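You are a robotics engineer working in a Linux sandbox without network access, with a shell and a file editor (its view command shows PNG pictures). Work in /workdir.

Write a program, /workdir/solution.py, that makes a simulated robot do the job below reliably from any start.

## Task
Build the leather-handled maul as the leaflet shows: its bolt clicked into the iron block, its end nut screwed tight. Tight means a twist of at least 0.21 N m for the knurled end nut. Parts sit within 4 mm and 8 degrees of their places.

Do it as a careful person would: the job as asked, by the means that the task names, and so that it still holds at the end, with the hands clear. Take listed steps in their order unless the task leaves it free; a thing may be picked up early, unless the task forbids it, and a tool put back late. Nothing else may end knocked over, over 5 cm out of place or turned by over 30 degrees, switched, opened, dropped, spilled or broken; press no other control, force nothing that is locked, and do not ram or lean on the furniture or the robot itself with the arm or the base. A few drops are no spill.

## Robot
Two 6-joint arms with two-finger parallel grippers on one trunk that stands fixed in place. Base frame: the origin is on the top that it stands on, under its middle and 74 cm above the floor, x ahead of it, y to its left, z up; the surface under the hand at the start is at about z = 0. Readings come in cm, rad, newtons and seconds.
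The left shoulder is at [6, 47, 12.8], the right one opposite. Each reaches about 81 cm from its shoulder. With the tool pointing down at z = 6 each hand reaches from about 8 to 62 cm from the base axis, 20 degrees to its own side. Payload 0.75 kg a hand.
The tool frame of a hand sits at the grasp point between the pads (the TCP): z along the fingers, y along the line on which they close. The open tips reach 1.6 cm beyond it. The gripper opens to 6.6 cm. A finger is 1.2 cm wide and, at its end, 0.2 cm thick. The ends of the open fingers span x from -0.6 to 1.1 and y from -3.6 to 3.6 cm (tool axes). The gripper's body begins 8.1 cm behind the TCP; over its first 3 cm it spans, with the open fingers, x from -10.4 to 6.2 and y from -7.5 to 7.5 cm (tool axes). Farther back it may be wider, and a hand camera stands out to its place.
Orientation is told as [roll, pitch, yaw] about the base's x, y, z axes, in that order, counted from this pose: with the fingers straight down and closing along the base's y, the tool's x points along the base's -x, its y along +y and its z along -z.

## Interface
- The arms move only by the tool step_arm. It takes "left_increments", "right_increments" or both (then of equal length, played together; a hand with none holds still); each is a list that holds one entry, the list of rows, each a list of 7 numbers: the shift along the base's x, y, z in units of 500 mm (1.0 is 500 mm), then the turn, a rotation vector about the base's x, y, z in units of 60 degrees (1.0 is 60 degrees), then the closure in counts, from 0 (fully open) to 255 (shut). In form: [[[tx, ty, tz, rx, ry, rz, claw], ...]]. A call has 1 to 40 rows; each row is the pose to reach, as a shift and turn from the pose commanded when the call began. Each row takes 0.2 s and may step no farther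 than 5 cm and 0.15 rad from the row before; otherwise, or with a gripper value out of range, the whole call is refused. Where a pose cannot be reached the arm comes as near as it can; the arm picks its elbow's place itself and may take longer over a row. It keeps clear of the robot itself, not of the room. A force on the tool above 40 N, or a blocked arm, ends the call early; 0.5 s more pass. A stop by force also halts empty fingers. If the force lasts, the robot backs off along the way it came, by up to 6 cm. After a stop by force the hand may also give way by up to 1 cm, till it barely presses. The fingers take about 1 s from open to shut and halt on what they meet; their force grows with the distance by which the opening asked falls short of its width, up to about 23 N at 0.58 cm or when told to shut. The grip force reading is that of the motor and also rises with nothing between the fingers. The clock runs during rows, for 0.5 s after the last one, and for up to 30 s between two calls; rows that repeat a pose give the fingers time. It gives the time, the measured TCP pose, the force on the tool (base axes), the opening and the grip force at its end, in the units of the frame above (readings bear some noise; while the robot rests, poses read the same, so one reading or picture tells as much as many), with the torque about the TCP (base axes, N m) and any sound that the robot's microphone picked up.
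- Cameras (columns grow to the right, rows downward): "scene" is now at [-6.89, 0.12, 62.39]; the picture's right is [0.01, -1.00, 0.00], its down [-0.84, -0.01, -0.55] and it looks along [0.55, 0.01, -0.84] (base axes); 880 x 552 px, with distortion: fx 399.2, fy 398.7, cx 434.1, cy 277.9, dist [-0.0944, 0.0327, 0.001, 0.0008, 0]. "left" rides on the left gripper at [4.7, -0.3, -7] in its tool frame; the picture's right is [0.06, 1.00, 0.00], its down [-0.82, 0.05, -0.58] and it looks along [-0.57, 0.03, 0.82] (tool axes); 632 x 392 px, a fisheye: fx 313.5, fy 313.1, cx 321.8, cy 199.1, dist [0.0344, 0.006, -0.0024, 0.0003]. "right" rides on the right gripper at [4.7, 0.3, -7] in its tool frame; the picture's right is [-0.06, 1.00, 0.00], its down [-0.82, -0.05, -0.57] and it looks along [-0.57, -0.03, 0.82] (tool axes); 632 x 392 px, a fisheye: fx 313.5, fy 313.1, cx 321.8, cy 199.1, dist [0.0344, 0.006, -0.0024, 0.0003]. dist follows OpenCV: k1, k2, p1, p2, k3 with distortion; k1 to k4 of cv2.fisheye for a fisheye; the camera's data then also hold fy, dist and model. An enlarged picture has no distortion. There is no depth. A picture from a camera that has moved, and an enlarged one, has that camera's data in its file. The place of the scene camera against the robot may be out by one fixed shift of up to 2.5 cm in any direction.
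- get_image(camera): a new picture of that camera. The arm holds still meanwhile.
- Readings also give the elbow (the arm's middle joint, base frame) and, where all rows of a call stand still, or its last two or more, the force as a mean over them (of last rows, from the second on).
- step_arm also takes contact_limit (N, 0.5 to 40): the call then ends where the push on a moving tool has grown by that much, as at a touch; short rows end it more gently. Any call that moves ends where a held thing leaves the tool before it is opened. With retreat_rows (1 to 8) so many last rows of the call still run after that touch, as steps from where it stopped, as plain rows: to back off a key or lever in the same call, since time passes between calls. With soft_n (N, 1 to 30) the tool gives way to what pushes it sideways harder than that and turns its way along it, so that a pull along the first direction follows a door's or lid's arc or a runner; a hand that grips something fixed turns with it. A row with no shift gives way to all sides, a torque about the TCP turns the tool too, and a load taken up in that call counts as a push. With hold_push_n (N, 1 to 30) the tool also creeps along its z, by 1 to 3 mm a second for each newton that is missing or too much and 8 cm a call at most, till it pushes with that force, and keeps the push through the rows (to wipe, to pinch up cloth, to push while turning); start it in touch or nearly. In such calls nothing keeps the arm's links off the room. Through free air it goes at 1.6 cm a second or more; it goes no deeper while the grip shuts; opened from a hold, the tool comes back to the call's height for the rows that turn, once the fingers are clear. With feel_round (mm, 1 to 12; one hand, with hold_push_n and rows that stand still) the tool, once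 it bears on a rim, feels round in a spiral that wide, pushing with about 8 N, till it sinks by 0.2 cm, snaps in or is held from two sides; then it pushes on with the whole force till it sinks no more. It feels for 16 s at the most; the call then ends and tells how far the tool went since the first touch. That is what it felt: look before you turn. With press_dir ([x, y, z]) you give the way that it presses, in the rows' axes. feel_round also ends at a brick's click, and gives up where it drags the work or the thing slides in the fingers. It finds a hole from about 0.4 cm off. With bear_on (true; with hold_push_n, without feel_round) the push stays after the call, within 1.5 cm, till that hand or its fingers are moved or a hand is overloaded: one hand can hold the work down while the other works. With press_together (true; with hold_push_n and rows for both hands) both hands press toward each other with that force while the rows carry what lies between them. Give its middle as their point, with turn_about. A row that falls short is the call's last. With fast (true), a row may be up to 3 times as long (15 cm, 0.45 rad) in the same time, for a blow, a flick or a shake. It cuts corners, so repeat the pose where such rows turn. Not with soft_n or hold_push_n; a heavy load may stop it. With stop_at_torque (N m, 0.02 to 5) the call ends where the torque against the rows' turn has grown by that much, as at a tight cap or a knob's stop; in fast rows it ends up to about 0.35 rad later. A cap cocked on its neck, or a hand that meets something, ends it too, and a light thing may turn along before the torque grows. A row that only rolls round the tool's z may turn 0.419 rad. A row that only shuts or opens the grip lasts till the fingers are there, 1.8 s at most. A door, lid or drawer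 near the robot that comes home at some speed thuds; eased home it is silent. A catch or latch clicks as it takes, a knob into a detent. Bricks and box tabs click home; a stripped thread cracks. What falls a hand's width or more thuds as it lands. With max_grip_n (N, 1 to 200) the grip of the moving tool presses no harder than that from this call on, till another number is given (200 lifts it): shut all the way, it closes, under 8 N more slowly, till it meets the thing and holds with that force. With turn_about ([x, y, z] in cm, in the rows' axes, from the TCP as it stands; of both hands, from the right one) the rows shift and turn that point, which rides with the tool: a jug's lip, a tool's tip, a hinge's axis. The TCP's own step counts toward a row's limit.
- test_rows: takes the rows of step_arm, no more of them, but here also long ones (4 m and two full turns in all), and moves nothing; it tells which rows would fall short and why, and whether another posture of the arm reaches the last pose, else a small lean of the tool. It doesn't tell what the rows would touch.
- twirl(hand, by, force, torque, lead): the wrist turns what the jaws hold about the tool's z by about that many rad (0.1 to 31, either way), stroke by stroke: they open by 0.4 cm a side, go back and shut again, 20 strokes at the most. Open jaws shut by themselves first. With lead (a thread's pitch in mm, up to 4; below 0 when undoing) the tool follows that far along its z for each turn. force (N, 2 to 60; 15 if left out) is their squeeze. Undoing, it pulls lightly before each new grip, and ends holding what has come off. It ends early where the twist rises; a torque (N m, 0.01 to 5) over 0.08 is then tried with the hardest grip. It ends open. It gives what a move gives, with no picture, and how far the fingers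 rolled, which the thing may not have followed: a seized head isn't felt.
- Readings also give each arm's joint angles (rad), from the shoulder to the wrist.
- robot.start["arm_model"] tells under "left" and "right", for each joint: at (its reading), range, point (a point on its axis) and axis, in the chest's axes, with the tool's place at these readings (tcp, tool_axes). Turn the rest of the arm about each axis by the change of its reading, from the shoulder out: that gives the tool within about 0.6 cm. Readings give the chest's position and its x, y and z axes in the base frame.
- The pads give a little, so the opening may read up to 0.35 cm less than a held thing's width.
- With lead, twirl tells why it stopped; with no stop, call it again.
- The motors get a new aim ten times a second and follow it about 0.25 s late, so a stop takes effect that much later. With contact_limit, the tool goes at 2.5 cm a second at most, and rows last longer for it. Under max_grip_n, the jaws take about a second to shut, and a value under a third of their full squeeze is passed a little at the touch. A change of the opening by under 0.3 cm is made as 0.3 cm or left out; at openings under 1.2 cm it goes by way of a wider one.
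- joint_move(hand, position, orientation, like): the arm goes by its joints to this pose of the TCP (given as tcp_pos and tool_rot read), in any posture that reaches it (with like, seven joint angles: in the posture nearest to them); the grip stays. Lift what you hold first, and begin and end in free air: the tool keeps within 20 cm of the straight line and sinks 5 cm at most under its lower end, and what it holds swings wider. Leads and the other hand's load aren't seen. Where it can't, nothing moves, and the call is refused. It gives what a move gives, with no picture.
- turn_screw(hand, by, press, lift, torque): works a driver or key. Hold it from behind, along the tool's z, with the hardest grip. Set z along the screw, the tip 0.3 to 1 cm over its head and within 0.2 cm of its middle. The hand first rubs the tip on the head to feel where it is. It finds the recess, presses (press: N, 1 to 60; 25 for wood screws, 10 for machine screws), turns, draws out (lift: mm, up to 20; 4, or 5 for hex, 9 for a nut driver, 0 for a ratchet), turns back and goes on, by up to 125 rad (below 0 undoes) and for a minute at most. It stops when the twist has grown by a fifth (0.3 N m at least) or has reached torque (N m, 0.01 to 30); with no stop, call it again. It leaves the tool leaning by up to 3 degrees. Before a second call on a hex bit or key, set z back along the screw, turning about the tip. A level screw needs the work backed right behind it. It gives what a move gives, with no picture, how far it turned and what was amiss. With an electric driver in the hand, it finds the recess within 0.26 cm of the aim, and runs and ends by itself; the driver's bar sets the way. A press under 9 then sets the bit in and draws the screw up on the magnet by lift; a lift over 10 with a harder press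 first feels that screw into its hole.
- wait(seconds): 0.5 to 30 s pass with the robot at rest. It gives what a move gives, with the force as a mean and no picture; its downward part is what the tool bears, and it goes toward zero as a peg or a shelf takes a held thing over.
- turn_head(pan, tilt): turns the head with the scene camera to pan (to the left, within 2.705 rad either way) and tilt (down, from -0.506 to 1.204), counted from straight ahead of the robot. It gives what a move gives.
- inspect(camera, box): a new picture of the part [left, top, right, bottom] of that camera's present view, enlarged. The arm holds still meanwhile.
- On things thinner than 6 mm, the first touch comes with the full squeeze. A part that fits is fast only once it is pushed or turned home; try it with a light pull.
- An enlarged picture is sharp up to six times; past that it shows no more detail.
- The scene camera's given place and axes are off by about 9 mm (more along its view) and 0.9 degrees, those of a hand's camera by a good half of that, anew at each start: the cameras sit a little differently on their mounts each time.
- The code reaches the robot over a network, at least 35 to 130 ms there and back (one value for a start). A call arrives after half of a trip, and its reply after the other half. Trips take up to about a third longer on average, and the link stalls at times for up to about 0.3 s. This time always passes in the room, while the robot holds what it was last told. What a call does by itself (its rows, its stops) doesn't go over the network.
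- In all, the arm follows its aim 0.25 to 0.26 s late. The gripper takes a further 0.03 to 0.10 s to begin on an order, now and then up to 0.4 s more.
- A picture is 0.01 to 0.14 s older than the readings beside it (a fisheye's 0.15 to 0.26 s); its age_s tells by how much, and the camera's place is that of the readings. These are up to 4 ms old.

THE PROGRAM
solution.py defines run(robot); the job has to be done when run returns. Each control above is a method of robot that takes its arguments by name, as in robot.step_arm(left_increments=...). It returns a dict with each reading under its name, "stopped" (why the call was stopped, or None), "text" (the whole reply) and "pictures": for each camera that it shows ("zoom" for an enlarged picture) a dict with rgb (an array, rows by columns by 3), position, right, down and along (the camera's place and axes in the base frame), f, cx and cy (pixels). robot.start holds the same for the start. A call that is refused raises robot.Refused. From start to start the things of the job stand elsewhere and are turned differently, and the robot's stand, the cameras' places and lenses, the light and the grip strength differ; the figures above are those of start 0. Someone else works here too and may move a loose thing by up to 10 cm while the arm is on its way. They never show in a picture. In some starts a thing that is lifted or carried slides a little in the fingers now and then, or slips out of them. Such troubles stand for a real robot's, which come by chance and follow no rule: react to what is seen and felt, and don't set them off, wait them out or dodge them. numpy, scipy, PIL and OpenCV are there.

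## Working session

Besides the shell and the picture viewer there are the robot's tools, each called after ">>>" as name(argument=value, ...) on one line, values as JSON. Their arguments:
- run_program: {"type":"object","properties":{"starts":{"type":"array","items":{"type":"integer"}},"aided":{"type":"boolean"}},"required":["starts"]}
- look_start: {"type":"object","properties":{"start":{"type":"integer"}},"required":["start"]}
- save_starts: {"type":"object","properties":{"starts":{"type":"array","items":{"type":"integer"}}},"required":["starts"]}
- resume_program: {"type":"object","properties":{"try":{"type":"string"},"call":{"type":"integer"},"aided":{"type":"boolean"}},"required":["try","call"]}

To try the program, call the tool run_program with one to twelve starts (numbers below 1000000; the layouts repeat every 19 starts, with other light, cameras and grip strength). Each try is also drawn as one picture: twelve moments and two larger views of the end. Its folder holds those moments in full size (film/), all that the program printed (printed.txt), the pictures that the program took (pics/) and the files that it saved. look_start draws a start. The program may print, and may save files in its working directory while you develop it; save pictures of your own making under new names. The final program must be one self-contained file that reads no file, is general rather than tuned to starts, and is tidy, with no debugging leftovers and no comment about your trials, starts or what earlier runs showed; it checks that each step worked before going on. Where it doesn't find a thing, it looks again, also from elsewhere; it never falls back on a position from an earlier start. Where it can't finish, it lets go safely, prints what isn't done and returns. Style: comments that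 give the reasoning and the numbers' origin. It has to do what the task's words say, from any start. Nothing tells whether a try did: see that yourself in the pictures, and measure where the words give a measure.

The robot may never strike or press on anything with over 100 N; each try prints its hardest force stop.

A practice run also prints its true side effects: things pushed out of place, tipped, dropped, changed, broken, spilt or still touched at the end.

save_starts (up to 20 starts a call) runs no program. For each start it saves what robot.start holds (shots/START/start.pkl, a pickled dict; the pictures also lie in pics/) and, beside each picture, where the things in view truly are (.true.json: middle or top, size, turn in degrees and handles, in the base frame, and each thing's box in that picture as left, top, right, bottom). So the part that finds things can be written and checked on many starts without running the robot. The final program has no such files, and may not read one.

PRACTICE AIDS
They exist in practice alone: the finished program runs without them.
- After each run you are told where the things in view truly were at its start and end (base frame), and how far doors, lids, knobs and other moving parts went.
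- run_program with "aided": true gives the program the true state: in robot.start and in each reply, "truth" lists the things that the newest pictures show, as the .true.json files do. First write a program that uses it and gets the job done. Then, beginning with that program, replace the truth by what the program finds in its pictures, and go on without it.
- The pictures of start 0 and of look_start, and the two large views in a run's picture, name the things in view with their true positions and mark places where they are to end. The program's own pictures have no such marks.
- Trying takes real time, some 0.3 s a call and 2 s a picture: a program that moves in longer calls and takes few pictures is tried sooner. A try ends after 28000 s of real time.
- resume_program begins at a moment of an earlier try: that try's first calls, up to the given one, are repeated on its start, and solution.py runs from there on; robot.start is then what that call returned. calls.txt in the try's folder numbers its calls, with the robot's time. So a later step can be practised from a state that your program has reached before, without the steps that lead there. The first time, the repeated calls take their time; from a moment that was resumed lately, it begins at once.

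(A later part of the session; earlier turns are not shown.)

```bash
cd /workdir; cat src/60_room*; sed -n 1,300p src/70_job.py
```

```text
# ------------------------------------------------------- calibration and paths


class Calibration:
    """Finds the joints' offsets and the cameras' turn from looks at standing parts.

    Every part stands upright at a known height, and the block stays in one
    place; the offsets are those with which all looks agree on that.
    """

    def __init__(self, arms):
        self.arms = list(arms.values())
        self.looks = []
        self.turns = np.zeros((2, 3))  # of each camera about the fingertips, which fixed its place

    def add(self, arm, fit, height, block=False):
        seen = np.linalg.inv(arm.pose @ arm.mount) @ fit.pose
        # 1 mm and 0.3 degrees: what constant offsets leave unexplained.
        noise = fit.covariance[:5, :5] + np.diag([0.1, 0.1, 0.1, 0.005, 0.005]) ** 2
        self.looks.append((self.arms.index(arm), arm.joints, seen, noise, height, block))
        for _ in range(3):
            self.improve()
        fit.pose = arm.pose @ arm.mount @ seen

    def forget_landmark(self):
        self.looks = [(*look[:-1], False) for look in self.looks]

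    def improve(self):
        """One Gauss-Newton step for 2 x 6 offsets, 2 x 3 camera turns and the block's x and y."""
        spread = np.r_[np.full(12, 0.04), np.full(6, 0.008), 100, 100]
        information = np.diag(spread ** -2.0)
        gradient = -information @ np.r_[self.arms[0].offsets, self.arms[1].offsets, self.turns.ravel(), 0, 0]
        poses = [self.arms[i].pose_at(joints) @ self.arms[i].mount @ seen for i, joints, seen, *_ in self.looks]
        blocks = [pose[:2, 3] for pose, look in zip(poses, self.looks) if look[-1]]
        middle = np.median(blocks, 0) if blocks else np.zeros(2)
        for pose, (i, joints, _, noise, height, block) in zip(poses, self.looks):
            arm, tool = self.arms[i], self.arms[i].pose_at(joints)
            error = np.r_[pose[:3, 3] - (*middle, height), np.cross(UP, pose[:3, 2])[:2]]
            jacobian = np.zeros((5, 20))
            jacobian[:, 6 * i:6 * i + 6] = arm.jacobian(joints, pose[:3, 3])[:5]
            lever = np.cross(tool[:3, :3].T, pose[:3, 3] - apply(tool, FINGER_END)).T
            jacobian[:, 12 + 3 * i:15 + 3 * i] = np.vstack([lever, tool[:2, :3]])
            jacobian[:2, 18:] = -np.eye(2)
            rows = slice(0 if block else 2, 5)
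            weight = np.linalg.inv(noise[rows, rows])
            weight /= 1 + error[rows] @ weight @ error[rows] / 25  # a look that is far out counts less
            information += jacobian[rows].T @ weight @ jacobian[rows]
            gradient -= jacobian[rows].T @ weight @ error[rows]
        step = np.linalg.solve(information, gradient)
        for i, arm in enumerate(self.arms):
            turn = step[12 + 3 * i:15 + 3 * i]
            arm.offsets = arm.offsets + step[6 * i:6 * i + 6]
            arm.mount = moved(arm.mount, turn=turn, about=FINGER_END)
            self.turns[i] += turn


def to_pillar(points, middle, radius, top):
    """The distance of points from an upright cylinder; below zero inside it."""
    beside, above = np.linalg.norm(points[..., :2] - middle, axis=-1) - radius, points[..., 2] - top
    return np.hypot(np.maximum(beside, 0), np.maximum(above, 0)) + np.minimum(np.maximum(beside, above), 0)


def to_line(points, start, end):
    share = np.clip(((points - start) * (end - start)).sum(-1) / ((end - start) ** 2).sum(-1), 0, 1)
    return np.linalg.norm(points - start - share[..., None] * (end - start), axis=-1)


class Room:
    """What stands about, and the ways past it."""

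    def __init__(self, arms):
        self.arms = arms
        self.things = []
        self.clear_to = 0.0  # the leaflet stands behind the farthest thing, and leans back from there
        self.random = np.random.default_rng(0)

    def widen(self, thing):
        self.clear_to = max(self.clear_to, *(middle[0] + radius + 2.5 for middle, radius, _ in thing.pillars()))

    def gaps(self, arm, path, opening=None, without=(), floor=TRAY_RIM):
        """The room (cm) between the arm and each obstacle, at each point of a path.

        The fingers and their load may go down to `floor`.
        The last column is the robot's own body, from which it keeps away by
        itself: it would stop short. Its sizes are those that test_rows shows.
        """
        path = np.atleast_2d(path)
        centres, radii = arm.balls(path, opening)
        low = (radii == 0) | (np.arange(len(radii)) >= len(radii) - len(arm.load))
        gaps = [centres[..., 2] - np.where(low, floor, TRAY_RIM), to_pillar(centres, (0, 0), 5.5, 3)]  # table, trunk's foot
        for thing in self.things:
            if thing not in without:
                gaps += [to_pillar(centres, *pillar) for pillar in thing.pillars()]
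        if self.clear_to:
            gaps.append(self.clear_to + 0.3 * centres[..., 2] - centres[..., 0])
        for other in self.arms.values():
            if other is not arm:
                others, sizes = other.balls(other.joints)
                others, sizes = others[0, sizes > 0], sizes[sizes > 0]
                gaps.append((np.linalg.norm(centres[:, :, None] - others, axis=3) - sizes).min(2))
        as_read = arm.balls(path - arm.offsets, opening)[0]
        elbows = apply_each(arm.links(path)[:, 1], arm.points[2])[:, None]
        own = np.min([to_pillar(as_read, arm.shoulder[:2], 11.2, 7.9), to_pillar(as_read, arm.shoulder[:2] - (14.5, 0), 7.1, 7.9),
                      to_line(as_read, arm.shoulder, 0.25 * arm.shoulder + 0.75 * elbows) - 4.8], axis=0)
        own[:, :6] = np.inf  # the forearm's balls
        gaps.append(np.minimum(own, to_line(as_read, np.array([5.7, 0, 0]), np.array([-14.7, 0, 50])) - 0.6))
        return (np.array(gaps) - radii).min(2).T

    def allows(self, arm, pose, margin):
        joints = arm.solve(pose)
        return joints is not None and self.gaps(arm, joints).min() > margin

    def route(self, arm, goal):
        """A path of joint readings to `goal` that keeps 3 cm from each obstacle, or failing that less.
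        Near its ends it may be as close to one as they are."""
        start = arm.joints
        ends = self.gaps(arm, [start, goal])

        def through(*stops):
            return np.vstack([start] + [np.linspace(a, b, int(np.abs(b - a).max() / 0.04) + 2)[1:]
                                        for a, b in zip(stops, stops[1:])])

        def margin_of(path):
            gone = np.cumsum(np.r_[0, np.linalg.norm(np.diff(arm.pose_at(path)[:, :3, 3], axis=0), axis=1)])[:, None]
            gaps = self.gaps(arm, path)
            excused = gaps > np.minimum(ends[0] + 0.15 * gone, ends[1] + 0.15 * (gone[-1] - gone)) - 0.3
            gaps[:, -1] *= 1.5
            return np.where(excused, np.inf, gaps).min()

        def raised(joints, by):
            higher = arm.solve(moved(arm.pose_at(joints), by * UP), joints)
            return joints if higher is None or np.abs(higher - joints).max() > 2 else higher

        heights = arm.pose_at(np.array([start, goal]))[:, 2, 3]
        plans = [(start, goal)] + [(start, raised(start, max(0, top - heights[0])),
                                    raised(goal, max(0, top - heights[1])), goal) for top in (12, 18, 24, 30, 35)]
        for size in np.linspace(0.15, 0.7, 80):  # failing those, by way of a posture picked at random
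            _, up, down, _ = plans[self.random.integers(1, 6)]
            via = np.clip((up + down) / 2 + self.random.normal(0, size, 6), *arm.limits)
            via[4] = max(via[4], 0.3)
            plans.append((start, up, via, down, goal))
        best, widest = None, 0.7
        for plan in plans:
            path = through(*plan)
            margin = margin_of(path)
            if margin > widest + 0.2:
                best, widest = path, margin
            if widest > 2.8:
                break
        return best


# ------------------------------------------------------------ moving, looking

# What the head looks at: first where the arms work best, then the rest of what they reach.
HEAD_SPOTS = (31, 0), (28, -27), (28, 27), (6, -24), (6, 24), (17, 0), (42, -24), (42, 24), (26, -46), (26, 46)


class Bench:
    """The two arms at the bench: moving about, finding things and taking them."""

    def __init__(self, robot):
        self.robot = robot
        self.arms = {}
        for side in ('left', 'right'):
            self.arms[side] = Arm(robot, side, self.arms)
        self.room = Room(self.arms)
        self.calibration = Calibration(self.arms)
        self.to_do = [BOLT, *STACK, NUT]
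        self.maul = None
        self.head_error = np.zeros(3)  # where the hands find a thing less where the head does
        self.holder, self.held, self.in_hand = None, None, np.eye(4)  # the arm, the thing, its pose in the tool
        self.watcher = None
        self.first_views = {}  # the head's, by the spot that they show
        self.lost = {}  # for each kind of which a part has fallen or gone, where that last was
        self.blanks = []  # each kind and place at which a hand has looked in vain
        self.attempt = 0  # how often the present step has gone wrong
        self.shyness = 0.0  # cm more to keep from the robot's body, after an arm has fallen short

    def other(self, arm):
        return next(other for other in self.arms.values() if other is not arm)

    def nearest_first(self, place):
        return sorted(self.arms.values(), key=lambda arm: np.linalg.norm(place - arm.shoulder))

    # -- moving

    def check(self, arm, reply):
        """Raises if the part has left the fingers or the move was stopped."""
        if arm is self.holder and arm.opening < 2 * self.held.kind.radius - 0.7:
            self.let_go(arm)
            self.lost[self.held.kind] = apply(arm.pose, FINGER_END)
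            raise Trouble('the %s slipped out of the fingers' % self.held.kind.name)
        if reply['stopped']:
            self.shyness += 0.4 * ('fell short' in reply['stopped'])
            raise Trouble(reply['stopped'])
        return reply

    def go(self, arm, pose, opening=None):
        """Takes the hand to a pose by a free way."""
        if not arm.anchored:
            arm.anchor()
        goal = arm.solve(pose)
        path = None if goal is None else self.room.route(arm, goal)
        if path is None:
            raise Trouble('no free way for the %s arm' % arm.side)
        if arm is self.watcher:
            self.watcher = None
        return self.check(arm, arm.follow(path, opening=opening))

    def slide(self, arm, pose, speed=1.5, about=None, **options):
        """Takes the hand straight to a pose nearby."""
        path = arm.line(pose, about=about)
        if path is None:
            raise Trouble('the %s arm cannot reach' % arm.side)
        return self.check(arm, arm.follow(path, speed, **options))

    def park(self, arm):
        """High up and to its own side, where the hand hides nothing from the head."""
        place = arm.shoulder * (1, 0.62, 0) + (16, 0, 31)
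        if np.linalg.norm(arm.pose[:3, 3] - place) > 4:
            self.go(arm, frame(place, hand_axes(arm.bearing(place) / 2, 0.1)))

    def rise(self, arm, to):
        """Lifts a hand to a height, drawing it in if it is stretched out."""
        inward = unit((arm.shoulder - arm.pose[:3, 3]) * (1, 1, 0))
        for by in (0, 2, 4, 8):
            path = arm.line(moved(arm.pose, max(0, to - arm.pose[2, 3]) * UP + by * inward))
            if path is not None:
                return self.check(arm, arm.follow(path))

    def withdraw(self, arm, by):
        """Draws an open hand back from what stood between its fingers."""
        path = arm.line(moved(arm.pose, -by * unit(arm.pose[:3, 2] * (1, 1, 0.5))))
        if path is not None:
            arm.follow(path, 2.0)

    def camera_on(self, arm, target, heading, tilt, distance, off_axis=0.38):
        """The tool's pose with the target `distance` from the camera, `off_axis` rad from the tool's z."""
        axes = hand_axes(heading, tilt)
        local = arm.mount[:3, 3] + distance * np.array([-np.sin(off_axis), 0, np.cos(off_axis)])
        return frame(target - axes @ local, axes)

    def work_heading(self, arm, aside=0.5):
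        """Half a radian off the arm's own line keeps its wrist bent all the way down the bolt."""
        bearing = arm.bearing(self.maul.place)
        return bearing - aside * np.sign(bearing)

    # -- looking

    def head_view(self, spot):
        """An enlarged view from the head of some 60 by 45 cm of the table."""
        wide = View(self.robot.start['pictures']['scene'])
        sight = (*spot, 0) - wide.eye
        self.robot.turn_head(pan=float(np.arctan2(sight[1], sight[0])),
                             tilt=float(min(1.2, np.arctan2(-sight[2], np.hypot(sight[0], sight[1])))))
        half = np.minimum(wide.focal * (0.42, 0.263), wide.centre - 20)
        box = [int(v) for v in (*(wide.centre - half), *(wide.centre + half))]
        picture = self.robot.inspect(camera='scene', box=box)['pictures']['zoom']
        return View(picture, moved(camera_pose(picture), self.head_error))

    def open_to(self, view, place):
        """Whether a place is within reach, and not one where the view shows the maul."""
        return np.hypot(*place[:2]) < 62 and place[0] < 52 and not (self.maul and self.maul.hides(view.eye, place))

    def choose(self, found, wanted):
        """Of things that may be there, each with its score, the likeliest that make up the wanted kinds."""
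        def doubt(entry):
            return -entry[0] + 0.15 * sum(kind is entry[1].kind and np.linalg.norm((place - entry[1].middle)[:2]) < 3
                                          for kind, place in self.blanks)

        best = []
        for score, thing in sorted(found, key=doubt):
            if (sum(other.kind is thing.kind for _, other in best) < wanted.count(thing.kind)
                    and not any(thing.overlaps(other) for _, other in best)):
                best.append((-doubt((score, thing)), thing))
        return best

    def look_for_lost(self, kind, view, earlier, known):
        """Where a part may have fallen: where the view has changed, and best near where it was lost."""
        changes = changes_in(view, earlier)

        def allowed(place):
            return (sample(changes, view.project(place)[None, None])[0, 0] > 0.5 and self.open_to(view, place)
                    and all(np.linalg.norm((place - thing.middle)[:2]) > thing.kind.radius for thing in known))

        found = []
        for _, fit in fallen_in(view, kind, allowed):
            thing = Thing(kind, fit.pose, False)
            doubt = 0.04 * len(found) + 0.003 * np.linalg.norm((thing.middle - self.lost[kind])[:2])
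            doubt += 0.25 * (thing.middle[0] > self.room.clear_to)  # it may be one of the leaflet's drawings
            if len(found) < 4 and not any(thing.overlaps(other) for _, other in found):
                found.append((fit.support - doubt, thing))
        note('lost', kind.name, [(round(float(s), 2), t.middle.round(1).tolist(), round(np.degrees(lean_of(t.pose)))) for s, t in found])
        return found

    def survey(self):
        """Finds the block and the parts that are still to go on, with the head."""
        for arm in self.arms.values():
            self.park(arm)
        fresh = {} if self.first_views else {spot: self.head_view(spot) for spot in HEAD_SPOTS}
        self.first_views.update(fresh)
        wanted = [BLOCK] + self.to_do[self.holder is not None:]
        found = []
        for count, spot in enumerate(HEAD_SPOTS, 1):
            view = fresh.get(spot) or self.head_view(spot)
            found += [(score, thing) for score, thing in things_in(view, self.maul)
                      if thing.kind is BLOCK or self.open_to(view, thing.place)]
            for kind in [kind for kind in self.lost if kind in wanted]:
                known = [thing for score, thing in self.choose(found, wanted) if score > 0.62 and thing.kind not in (kind, BLOCK)]
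                found += self.look_for_lost(kind, view, self.first_views[spot], known)
            sure = sum(score > 0.6 or thing.kind is BLOCK for score, thing in self.choose(found, wanted))
            if sure == len(wanted) and (count >= 3 or not self.lost):
                break
        # Failing all else, a part may be where it last was, or behind the maul: a hand will look there.
        guesses = [(0.45, thing.kind, thing.middle) for thing in self.room.things if thing is not self.maul]
        for kind, place in self.lost.items():
            behind = self.maul.place + 9 * unit((self.maul.place - view.eye) * (1, 1, 0))
            guesses += [(0.45, kind, place), (0.4, kind, behind)]
        found += [(score, Thing(kind, frame(place * (1, 1, 0)), False)) for score, kind, place in guesses]
        best = self.choose(found, wanted)
        note('survey', [(t.kind.name[:5], round(float(s), 2), t.place.round(1).tolist()) + ('lying',) * (not t.standing) for s, t in best])
        block = next((thing for _, thing in best if thing.kind is BLOCK), self.maul)
        if block is None:
            raise Trouble('the iron block is not to be seen')
        self.maul = self.maul or Maul(block.pose)
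        if np.linalg.norm(block.place - self.maul.place) > 2.5:  # the head is good to 2 cm; within that, the hands know better
            self.maul.pose = block.pose
        self.room.things = [self.maul, *(thing for _, thing in best if thing.kind is not BLOCK)]
        for score, thing in best:
            if thing.standing and score > 0.6:
                self.room.widen(thing)
        self.room.widen(self.maul)

    def examine(self, thing):
        """Looks from above for a part that may lie any way; gives it as found, or None."""
        def near(place):
            return np.linalg.norm((place - thing.middle)[:2]) < 4.5 + 0.35 * thing.kind.height

        arm, looks, best = self.nearest_first(thing.place)[0], [], None
        self.park(self.other(arm))
        sides = (-0.8, 0.2), (0.9, 0.3), (0, 0), (0, 0.45), (2.2, 0.2), (-2.2, 0.2), (0.5, 0.7), (-0.5, 0.7)
        for aside, tilt in np.roll(sides, -(self.attempt // 3), 0):
            pose = self.camera_on(arm, thing.middle, arm.bearing(thing.place) + aside, tilt, 21, 0.5)
            if len(looks) == 4 or best and best.support > 0.55 or not self.room.allows(arm, pose, 2.5):
                continue
            self.go(arm, pose, FULL_OPENING)
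            view = arm.look([thing.middle], 7.3 + 0.1 * thing.kind.height)
            fits = fallen_in(view, thing.kind, near, arm.fingers(0.1))
            looks.append([(merit, fit, view.eye) for merit, fit in fits[:12]])
            best = seen_twice(thing.kind, looks)
            note('examine', thing.kind.name, [(round(float(m), 1), round(float(f.support), 2), f.pose[:3, 3].round(1).tolist(), round(np.degrees(lean_of(f.pose)))) for m, f, p in looks[-1][:1]], best and (round(float(best.support), 2), best.pose[:3, 3].round(1).tolist(), round(np.degrees(lean_of(best.pose)))), truth(self.robot, thing.kind.name.split()[0 if thing.kind.shape is RING else -1] + (' l' if thing.kind.shape is RING else '')))
        return Thing(thing.kind, best.pose, False) if best and best.support > 0.42 else None

    def see(self, arm, thing, reach, landmark=False):
        """Looks for a thing within `reach` of where it is believed; gives the view if it is there."""
        view = arm.look(thing.points(), 0.7 * reach + 0.6)
        lean = 0.06 if reach > 2 else 0.02
        fit = find(view, thing.shape, thing.pose, [reach] * 3 + [lean, lean, 1e-3 if thing.standing else lean], reach,
                   min(reach, 1.5), arm.fingers(0.1), (24, 12, 6, 3, 2.5) if thing.kind is BLOCK else (12, 6, 3, 2.5))
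        note('see', thing.kind.name, fit.support, difference(thing.pose, fit.pose)[:3], 'z', fit.pose[2, 3] - thing.floor, 'lean', np.degrees(lean_of(fit.pose)))
        if fit.support < 0.4:
            return None
        if thing.standing:
            self.calibration.add(arm, fit, thing.floor, landmark)
            fit.pose[:3, :3] = thing.pose[:3, :3]
        elif thing.kind is BOLT:  # too thin for its size to tell how far off it is
            sight = unit(fit.pose[:3, 3] - view.eye)
            fit.pose[:3, 3] += sight * (sight @ (thing.place - fit.pose[:3, 3]))
        thing.pose, view.pose = fit.pose, arm.pose @ arm.mount
        return view

    def see_block(self, arm, looks, landmark=False):
        """Looks at the block and its socket from several sides; gives the number of good looks."""
        seen = 0
        for aside, tilt, distance in ((0, 0.35, 24), (0.8, 0.6, 19), (0.5, 0.3, 28), (-0.6, 0.5, 27), (-0.7, 0.7, 19),
                                      (0.3, 0.6, 22), (-0.3, 0.45, 21)):
            poses = [self.camera_on(arm, self.maul.place + 2 * UP, self.work_heading(arm, aside), tilt + more, distance)
                     for more in (0, 0.15, 0.3)]
            pose = next((pose for pose in poses if self.room.allows(arm, pose, 3)), None)
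            if pose is None or seen == looks:
                continue
            self.go(arm, pose, FULL_OPENING)
            view = self.see(arm, self.maul, 4.5 if seen < 2 else 2.0, landmark)
            if view is not None:
                seen += 1
            if view is not None and not self.maul.parts:
                starts = [self.maul.pose @ frame(axes=rotation(yaw * UP)) for yaw in np.arange(6) * np.pi / 18]
                fit = max((Fit(view, hexagon(SOCKET_FLATS, BOSS_TOP), start, [0.04] * 3 + [0.003, 0.003, 0.15],
                               arm.fingers(0.1)) for start in starts), key=lambda fit: fit.support)
                note('socket', fit.support, np.degrees(wrap(yaw_of(fit.pose), np.pi / 3)))
                self.maul.pose = frame(self.maul.place, rotation(yaw_of(fit.pose) * UP))
        return seen

    def calibrate(self):
        """Finds where each hand truly is, and by how much the head is out."""
        self.calibration.forget_landmark()
        by_head = self.maul.place - self.head_error
        for arm in self.nearest_first(self.maul.place)[::-1]:
            self.park(self.other(arm))
            if self.see_block(arm, 5, landmark=True) < 3:
                raise Trouble('the %s hand does not find the block' % arm.side)
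            note('offsets', arm.side, np.degrees(arm.offsets), self.maul.place)
        change = (self.maul.place - by_head) * (1, 1, 0) - self.head_error
        self.head_error = self.head_error + change
        for thing in self.room.things:
            if thing is not self.maul:
                thing.place[:] += change

    # -- taking

    def awkwardness(self, arm, grasp, thing):
        """Of a pose with the fingers round a thing, with the way in and out; infinite if it cannot be taken."""
        joints = arm.solve(grasp)
        paths = [None] if joints is None else [arm.line(moved(grasp, shift), joints) for shift in (-6 * grasp[:3, 2], 7 * UP)]
        if any(path is None for path in paths):
            return np.inf
        path = np.vstack(paths)
        gaps = self.room.gaps(arm, path, thing.kind.opening, [thing], floor=-10).min(0)
        room, own = min(gaps[0] + 1.3, *gaps[1:-1]), gaps[-1] - self.shyness
        if room < 0.4 or gaps[0] < 0.15 or own < 0.8:
            return np.inf
        slack = np.minimum(path - arm.limits[0], arm.limits[1] - path).min()
        return (2 * max(0, 2 - room) + 2.5 * max(0, 2.8 - own) + 5 * max(0, 0.6 - path[:, 4].min()) + 4 * max(0, 0.2 - slack)
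                + 0.5 * abs(wrap(heading_of(grasp) - self.work_heading(arm))) + 0.3 * np.abs(path[:, 3]).max())

    def plan_grasp(self, arm, thing):
        """The heading and lean with which the arm takes a thing most easily; None if it cannot.

        A part that has fallen is taken so that it can go straight on the bolt,
        the hand leaning more there; one that is upside down has to be turned over first.
        """
        kind, plans = thing.kind, []
        tilts = list(zip(kind.tilts, (0, 2, 4)))
        if not thing.standing:
            tilts += zip(np.radians([55, 62, 70]), (1, 1.5, 2.5))
        if not thing.standing and kind is not BOLT:
            tilts += zip(np.radians([78, 105, 120, 135, 150]), (4, 20, 21, 22, 23))
        for end_up in [thing] + [thing.reversed()] * (kind.reversible and not thing.standing):
            for tilt, penalty in tilts:
                for heading in np.radians(np.arange(0, 360, 4)):
                    grasp = end_up.grasp(heading, tilt)
                    if grasp[2, 2] < -0.5 and abs(grasp[2, 1]) < 0.4:  # the fingers point down, and the jaws are about level
                        plans.append((penalty + 8 * abs(grasp[2, 1]) + self.awkwardness(arm, grasp, thing), heading, tilt, end_up.pose))
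        cost, heading, tilt, thing.pose = min(plans, key=lambda plan: plan[0], default=(np.inf, 0, 0, thing.pose))
        note('plan', arm.side, thing.kind.name, cost, np.degrees(wrap(heading - arm.bearing(thing.place))), np.degrees(tilt))
        return (heading, tilt) if cost < np.inf else None

    def watch(self, arm):
        """Sets a hand where its camera has the whole bolt in view, about square to the other's."""
        if arm is self.watcher:
            return
```

```bash
cd /workdir; sed -n 301,560p src/70_job.py
```

```text
        self.park(self.other(arm))
        heading = self.work_heading(self.other(arm))
        poses = [self.camera_on(arm, self.maul.place + 13 * UP, heading - apart * np.sign(heading), tilt, 25, 0.6)
                 for apart in np.roll((1.85, 1.6, 2.1), -(self.attempt // 2)) for tilt in (0.55, 0.75)]
        self.go(arm, next((pose for pose in poses if self.room.allows(arm, pose, 3)), poses[0]), FULL_OPENING)
        self.watcher = arm

    def fetch(self, kind):
        """Takes a part of that kind with the nearer hand that can, the other one watching the bolt."""
        def room_for(thing):
            return min(26, *(np.linalg.norm(thing.place - arm.shoulder) for arm in self.arms.values()))

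        # Of two alike, first one that has fallen, else the one that is less cramped by an arm's foot.
        things = sorted((thing for thing in self.room.things if thing.kind is kind),
                        key=lambda thing: (thing.standing, -room_for(thing)))
        for thing in things:
            self.blanks.append((kind, thing.middle))  # till the fingers have it
            if self.attempt or not thing.standing:
                self.lost.setdefault(kind, thing.middle)
                index, thing = self.room.things.index(thing), self.examine(thing)
                if thing is None:
                    raise Trouble('the %s is not where it seemed to be' % kind.name)
                self.room.things[index] = thing
                self.room.widen(thing)
            for arm in self.nearest_first(thing.place):
                self.watch(self.other(arm))
                plan = self.plan_grasp(arm, thing)
                if plan is not None:
                    return self.take(arm, thing, plan)
        self.lost.setdefault(kind, self.maul.place)
        raise Trouble('no %s can be reached' % kind.name)

    def take(self, arm, thing, plan):
        kind = thing.kind

        def short_of_grasp(by):
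            grasp = thing.grasp(*plan)
            return moved(grasp, -by * grasp[:3, 2])

        for _ in range(3):  # the plan was made for where the head saw the thing
            cost = self.awkwardness(arm, thing.grasp(*plan), thing)
            self.go(arm, short_of_grasp(6), FULL_OPENING)
            if self.see(arm, thing, 3.0 if thing.standing else 1.0) is None:
                raise Trouble('the %s is not where it was' % kind.name)
            if self.awkwardness(arm, thing.grasp(*plan), thing) < cost + 1.5:
                break
            plan = self.plan_grasp(arm, thing)
            if plan is None:
                raise Trouble('the %s is out of reach' % kind.name)
        self.slide(arm, short_of_grasp(3.0))
        if self.see(arm, thing, 0.8) is None:
            raise Trouble('the %s is not where it was' % kind.name)
        self.slide(arm, short_of_grasp(0), 1.0, opening=kind.opening)
        self.in_hand = np.linalg.inv(arm.pose) @ thing.pose
        note('miss', difference(short_of_grasp(0), arm.pose)[:3])
        arm.grip(0)
        note('took', kind.name, np.degrees(plan), 'gap', arm.opening, 'squeeze', self.robot.last[arm.side + '_finger_force'])
        if not -0.5 < arm.opening - 2 * kind.radius < 0.3:
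            raise Trouble('the fingers missed the %s' % kind.name)
        self.holder, self.held = arm, thing
        self.room.things.remove(thing)
        self.lost.pop(kind, None)
        self.blanks = []
        heights = np.arange(kind.radius / 2, kind.height, max(kind.radius, 1.5))
        arm.load = np.c_[apply(self.in_hand, np.outer(heights, UP)), np.full(len(heights), kind.radius)]
        self.slide(arm, moved(arm.pose, 7 * UP), 1.0)
        if plan[1] > np.pi / 2:
            self.put_back(arm)
            raise Trouble('the %s lay upside down' % kind.name)

    def put_back(self, arm):
        """Lets the held part down where it was taken from, as upright and as low as the hand can bring it."""
        thing, plans = self.held, []
        corners = apply(self.in_hand, thing.kind.bare.corners())
        ground = apply(thing.pose, thing.kind.bare.corners())[:, 2].min()
        for tilt in np.radians([30, 38, 45, 55, 65, 75, 85, 95]):
            for heading in np.radians(np.arange(0, 360, 15)):
                pose = frame(axes=hand_axes(heading, tilt))
                pose[:2, 3] = (thing.middle - apply(pose, corners.mean(0)))[:2]
                pose[2, 3] = ground + 0.1 - apply(pose, corners)[:, 2].min()
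                hand = hand_balls(thing.kind.opening)
                drop = max(0, (np.where(hand[:, 3], TRAY_RIM + 0.3, ground + 0.1) + hand[:, 3] - apply(pose, hand[:, :3])[:, 2]).max())
                pose, lean = moved(pose, drop * UP), lean_of(pose @ self.in_hand)
                # A flat part falls back on its underside from up to about 1 rad.
                plans.append((5 * lean + 40 * max(0, lean - 0.9) + drop + self.awkwardness(arm, pose, thing), pose))
        cost, pose = min(plans, key=lambda plan: plan[0])
        note('put back', cost, pose[:3, 3], np.degrees(lean_of(pose @ self.in_hand)))
        if cost == np.inf:
            raise Trouble('there is no room to put the %s down' % thing.kind.name)
        self.go(arm, moved(pose, 7 * UP))
        self.slide(arm, pose, 1.0, touching=True)
        self.let_go(arm)
        self.lost[thing.kind] = thing.middle
        self.slide(arm, moved(arm.pose, -6 * pose[:3, 2]))

    def let_go(self, arm):
        self.holder, arm.load = None, np.empty((0, 4))
        arm.grip(self.held.kind.opening)


# ------------------------------------------------------------------- building


class Job(Bench):
    def __init__(self, robot):
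        super().__init__(robot)
        self.axis = {}  # for each arm, the foot of the bolt's axis where that arm finds it
        self.threading = None  # the arm that has brought the next part to the bolt
        self.gap = 0.0  # under the nut
        self.twist = 0.0  # the most that the nut has taken

    def set_axis(self):
        self.axis = {side: frame(self.maul.place * (1, 1, 0), rotation(yaw_of(self.maul.pose) * UP))
                     for side in self.arms}

    # -- poses on the bolt's axis

    def on_axis(self, arm, height, heading=None, keyed=False):
        """The tool's pose that has the held thing on the axis, its underside at `height`."""
        axis = self.axis[arm.side]
        yaw = yaw_of(np.linalg.inv(axis) @ arm.pose @ self.in_hand)
        if keyed:
            yaw -= wrap(yaw, np.pi / 3)
        part = axis @ frame(height * UP, rotation(yaw * UP))
        pose = part @ np.linalg.inv(self.in_hand)
        return pose if heading is None else moved(pose, turn=wrap(heading - heading_of(pose)) * UP, about=part[:3, 3])

    def height(self, arm):
        return (np.linalg.inv(self.axis[arm.side]) @ arm.pose @ self.in_hand)[2, 3]

    def lowest(self, arm, foot):
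        """How far down the bolt the hand can take a part: leaning by under 53 degrees, it has its
        housing in the bolt's way, which begins 9 cm (with room to spare) behind the fingertips."""
        upright = -self.in_hand[2, 2]  # the cosine of the hand's lean
        return foot if upright < 0.6 else max(foot, BOLT_TOP - 9 / upright)

    def hover(self, arm, top, bottom, headings):
        """Takes the held thing over the axis, at the first heading that lets it go straight down."""
        for heading in headings:
            pose = self.on_axis(arm, top, heading)
            joints = arm.solve(pose)
            path = None if joints is None else arm.line(self.on_axis(arm, bottom, heading), joints)
            if path is not None and path[:, 4].min() > 0.3:
                gaps = self.room.gaps(arm, path, without=[self.maul], floor=0).min(0)
                if gaps.min() > 0.3 and gaps[-1] > 2.5:
                    return self.go(arm, pose)
        raise Trouble('the %s arm does not reach the bolt' % arm.side)

    # -- measuring

    def find_in_hand(self, arm, shapes, yaws=(0,)):
        """Finds the held thing anew: it may have slid, or swung about the line between the fingertips."""
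        pose = arm.pose @ self.in_hand
        view = arm.look(apply(pose, [0 * UP, min(self.held.kind.height, 5) * UP]), 1.2 + max(self.held.kind.radius, 1))
        fits = []
        for swing in (0, -0.1, 0.1, -0.22, 0.22, -0.38, 0.38):
            swung = moved(pose, turn=swing * arm.pose[:3, 1], about=apply(arm.pose, TIP_CORNER))
            fits += [find(view, Group(*shapes), swung @ frame(axes=rotation(yaw * UP)), [0.6] * 3 + [0.06, 0.06, 0.2],
                          0.9, 0.9, arm.fingers(0.08), (12, 6, 3, 2.5)) for yaw in yaws]
            fit = max(fits, key=lambda fit: fit.support)
            if fit.support > 0.6:
                break
        note('in hand', fit.support, len(fits), difference(pose, fit.pose)[:3], np.degrees(difference(pose, fit.pose)[3:]))
        if fit.support > 0.35:
            self.in_hand = np.linalg.inv(arm.pose) @ fit.pose

    def sight(self, arm, held, fixed, level, reach):
        """The held thing's pose against the fixed one, whose frame is on the axis at `level`; None if unseen.

        A camera is sharp across its sight and dull along it, so both hands'
        are used. The watching hand's own place is uncertain, but it is out by
        the same for both things.
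        """
        axis = self.axis[arm.side]
        guesses = [arm.pose @ self.in_hand, frame(apply(axis, level * UP), rotation(yaw_of(axis) * UP))]
        # Unknown: a shift and turn each for the held thing, the fixed one and the watching camera.
        spread = np.r_[[1.0] * 3, [0.1] * 3, [1.0] * 3, 0.006, 0.006, 0.1, [0.3] * 3, [0.008] * 3]
        information, pull, found = np.diag(spread ** -2.0), np.zeros(18), []
        for camera in (arm, self.other(arm)):
            apart = apply(self.axis[camera.side], level * UP) - guesses[1][:3, 3]
            poses = [moved(guess, apart) for guess in guesses]
            view = camera.look([poses[0][:3, 3] + 1.5 * UP, poses[1][:3, 3] - 1.5 * UP], 1.8 + reach)
            solids = [(corners + apart, margin) for corners, margin in arm.fingers(0.08 if camera is arm else 0.2)]
            for k, shapes in enumerate((held, fixed)):
                slack = [reach] * 3 + ([0.05, 0.05, 0.1] if k == 0 else [0.01, 0.01, 0.03])
                fit = find(view, Group(*shapes), poses[k], slack, reach, reach, solids, (10, 5, 3, 2.5))
                solids = solids + [(apply(fit.pose, shape.corners()), 0.05) for shape in shapes if k == 0]
                found.append(fit.support)
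                if fit.support < 0.35:
                    continue
                # Blur widens or narrows an outline. That reads as 1 % of a part's distance,
                # and leaves next to nothing known of the thin bolt's.
                along = np.r_[(0.01, 0.25)[k] * (poses[k][:3, 3] - view.eye), 0, 0, 0]
                weight = np.linalg.inv(fit.covariance + np.outer(along, along) + np.diag([1e-4] * 3 + [2e-5] * 3))
                rows = np.zeros((6, 18))
                rows[:, 6 * k:6 * k + 6], rows[:, 12:] = np.eye(6), np.eye(6) * (camera is not arm)
                information += rows.T @ weight @ rows
                pull += rows.T @ weight @ difference(poses[k], fit.pose)
        change = np.linalg.solve(information, pull).reshape(3, 6)
        part, post = (moved(guess, step[:3], step[3:]) for guess, step in zip(guesses, change))
        self.in_hand = np.linalg.inv(arm.pose) @ part
        self.axis[arm.side] = post @ frame(-level * UP)
        self.axis[self.other(arm).side] = moved(self.axis[arm.side], apart + change[2, :3])
        relative = np.linalg.inv(post) @ part
        note('sight', np.array(found), 'rel', relative[:3, 3], 'lean', np.degrees(relative[:2, 2]).round(1), 'yaw', np.degrees(wrap(yaw_of(relative), np.pi / 3)).round(1), 'hand', self.in_hand[:3, 3], 'post', post[:3, 3])
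        return relative if sorted(found)[1] >= 0.35 else None  # shiny parts can be lost to one camera

    def seated(self, kind):
        """Whether the watching hand finds the next part in its place on the bolt."""
        foot, camera = self.maul.seat(kind) + self.gap, self.other(self.threading)
        self.watch(camera)
        pose = frame(apply(self.axis[camera.side], foot * UP))
        view = camera.look([pose[:3, 3] - UP, pose[:3, 3] + (kind.height + 1) * UP], kind.radius + 0.7)
        fit = find(view, kind.shape, pose, [0.3, 0.3, 0.7, 0.01, 0.01, 1e-3], 0.7, 0.5,
                   self.threading.fingers(0.3), (8, 4, 2.5))
        note('seat', kind.name, fit.support, difference(pose, fit.pose)[:3], truth(self.robot, kind.name.split()[0 if kind.shape is RING else -1] + (' l' if kind.shape is RING else ''), self.maul.place))
        return fit.support > 0.35 and abs(fit.pose[2, 3] - foot) < 0.6

    # -- putting on

    def enter(self, arm, held, fixed, level, depth, play, nudges, keyed=False):
        """Lines the held thing up within `play` over the fixed one, and lowers it `depth` into or onto it.

        The arm stops about 1 mm off its aim. So a thing that lands on the rim
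        is slid toward the middle, with each of the forces `nudges` in turn.
        """
        for _ in range(5):
            reach, unseen = 0.8, 0
            for look in range(7):
                relative = self.sight(arm, held, fixed, level, reach)
                if relative is None:
                    reach, unseen = reach + 0.6, unseen + 1
                    if unseen == 3:
                        raise Trouble('the %s and its place are not both to be seen' % self.held.kind.name)
                    self.find_in_hand(arm, held)
                elif relative[2, 3] < 1.0 and np.hypot(*relative[:2, 3]) < play * (1 + look / 4):
                    break
                else:
                    reach = 0.3
                # It also stops up to 3 mm higher or lower than it should.
                self.slide(arm, self.on_axis(arm, level + (1.5 if relative is None else 0.5), keyed=keyed), 0.5)
            inward = np.zeros(3)
            for nudge in (0, *nudges):
                self.slide(arm, self.on_axis(arm, level - max(depth, 0.6), keyed=keyed), 0.25, touching=True, push=nudge * inward)
                relative = self.sight(arm, held, fixed, level, 0.4)
                if self.height(arm) < level - depth / 2 and (relative is None or np.hypot(*relative[:2, 3]) < 3 * play):
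                    return
                note('BLOCKED')
                if relative is None or np.hypot(*relative[:2, 3]) > 0.4:
                    break
                inward = -unit(self.axis[arm.side][:3, :3] @ relative[:3, 3] * (1, 1, 0))
            self.slide(arm, moved(arm.pose, (level + 0.8 - self.height(arm)) * UP), 0.5)
        raise Trouble('the %s does not go on' % self.held.kind.name)

    def set_bolt(self, arm):
        held = [HEAD, shaft(HEAD_HEIGHT, 7)]
        fixed = [IRON.raised(-BOSS_TOP), BOSS.raised(-BOSS_TOP), hexagon(SOCKET_FLATS, 0)]
        self.find_in_hand(arm, held, np.arange(4) * np.pi / 12)
        # Of the six ways in which the head fits, the one that suits the arm.
        headings = heading_of(self.on_axis(arm, BOSS_TOP, keyed=True)) + np.arange(6) * np.pi / 3
```

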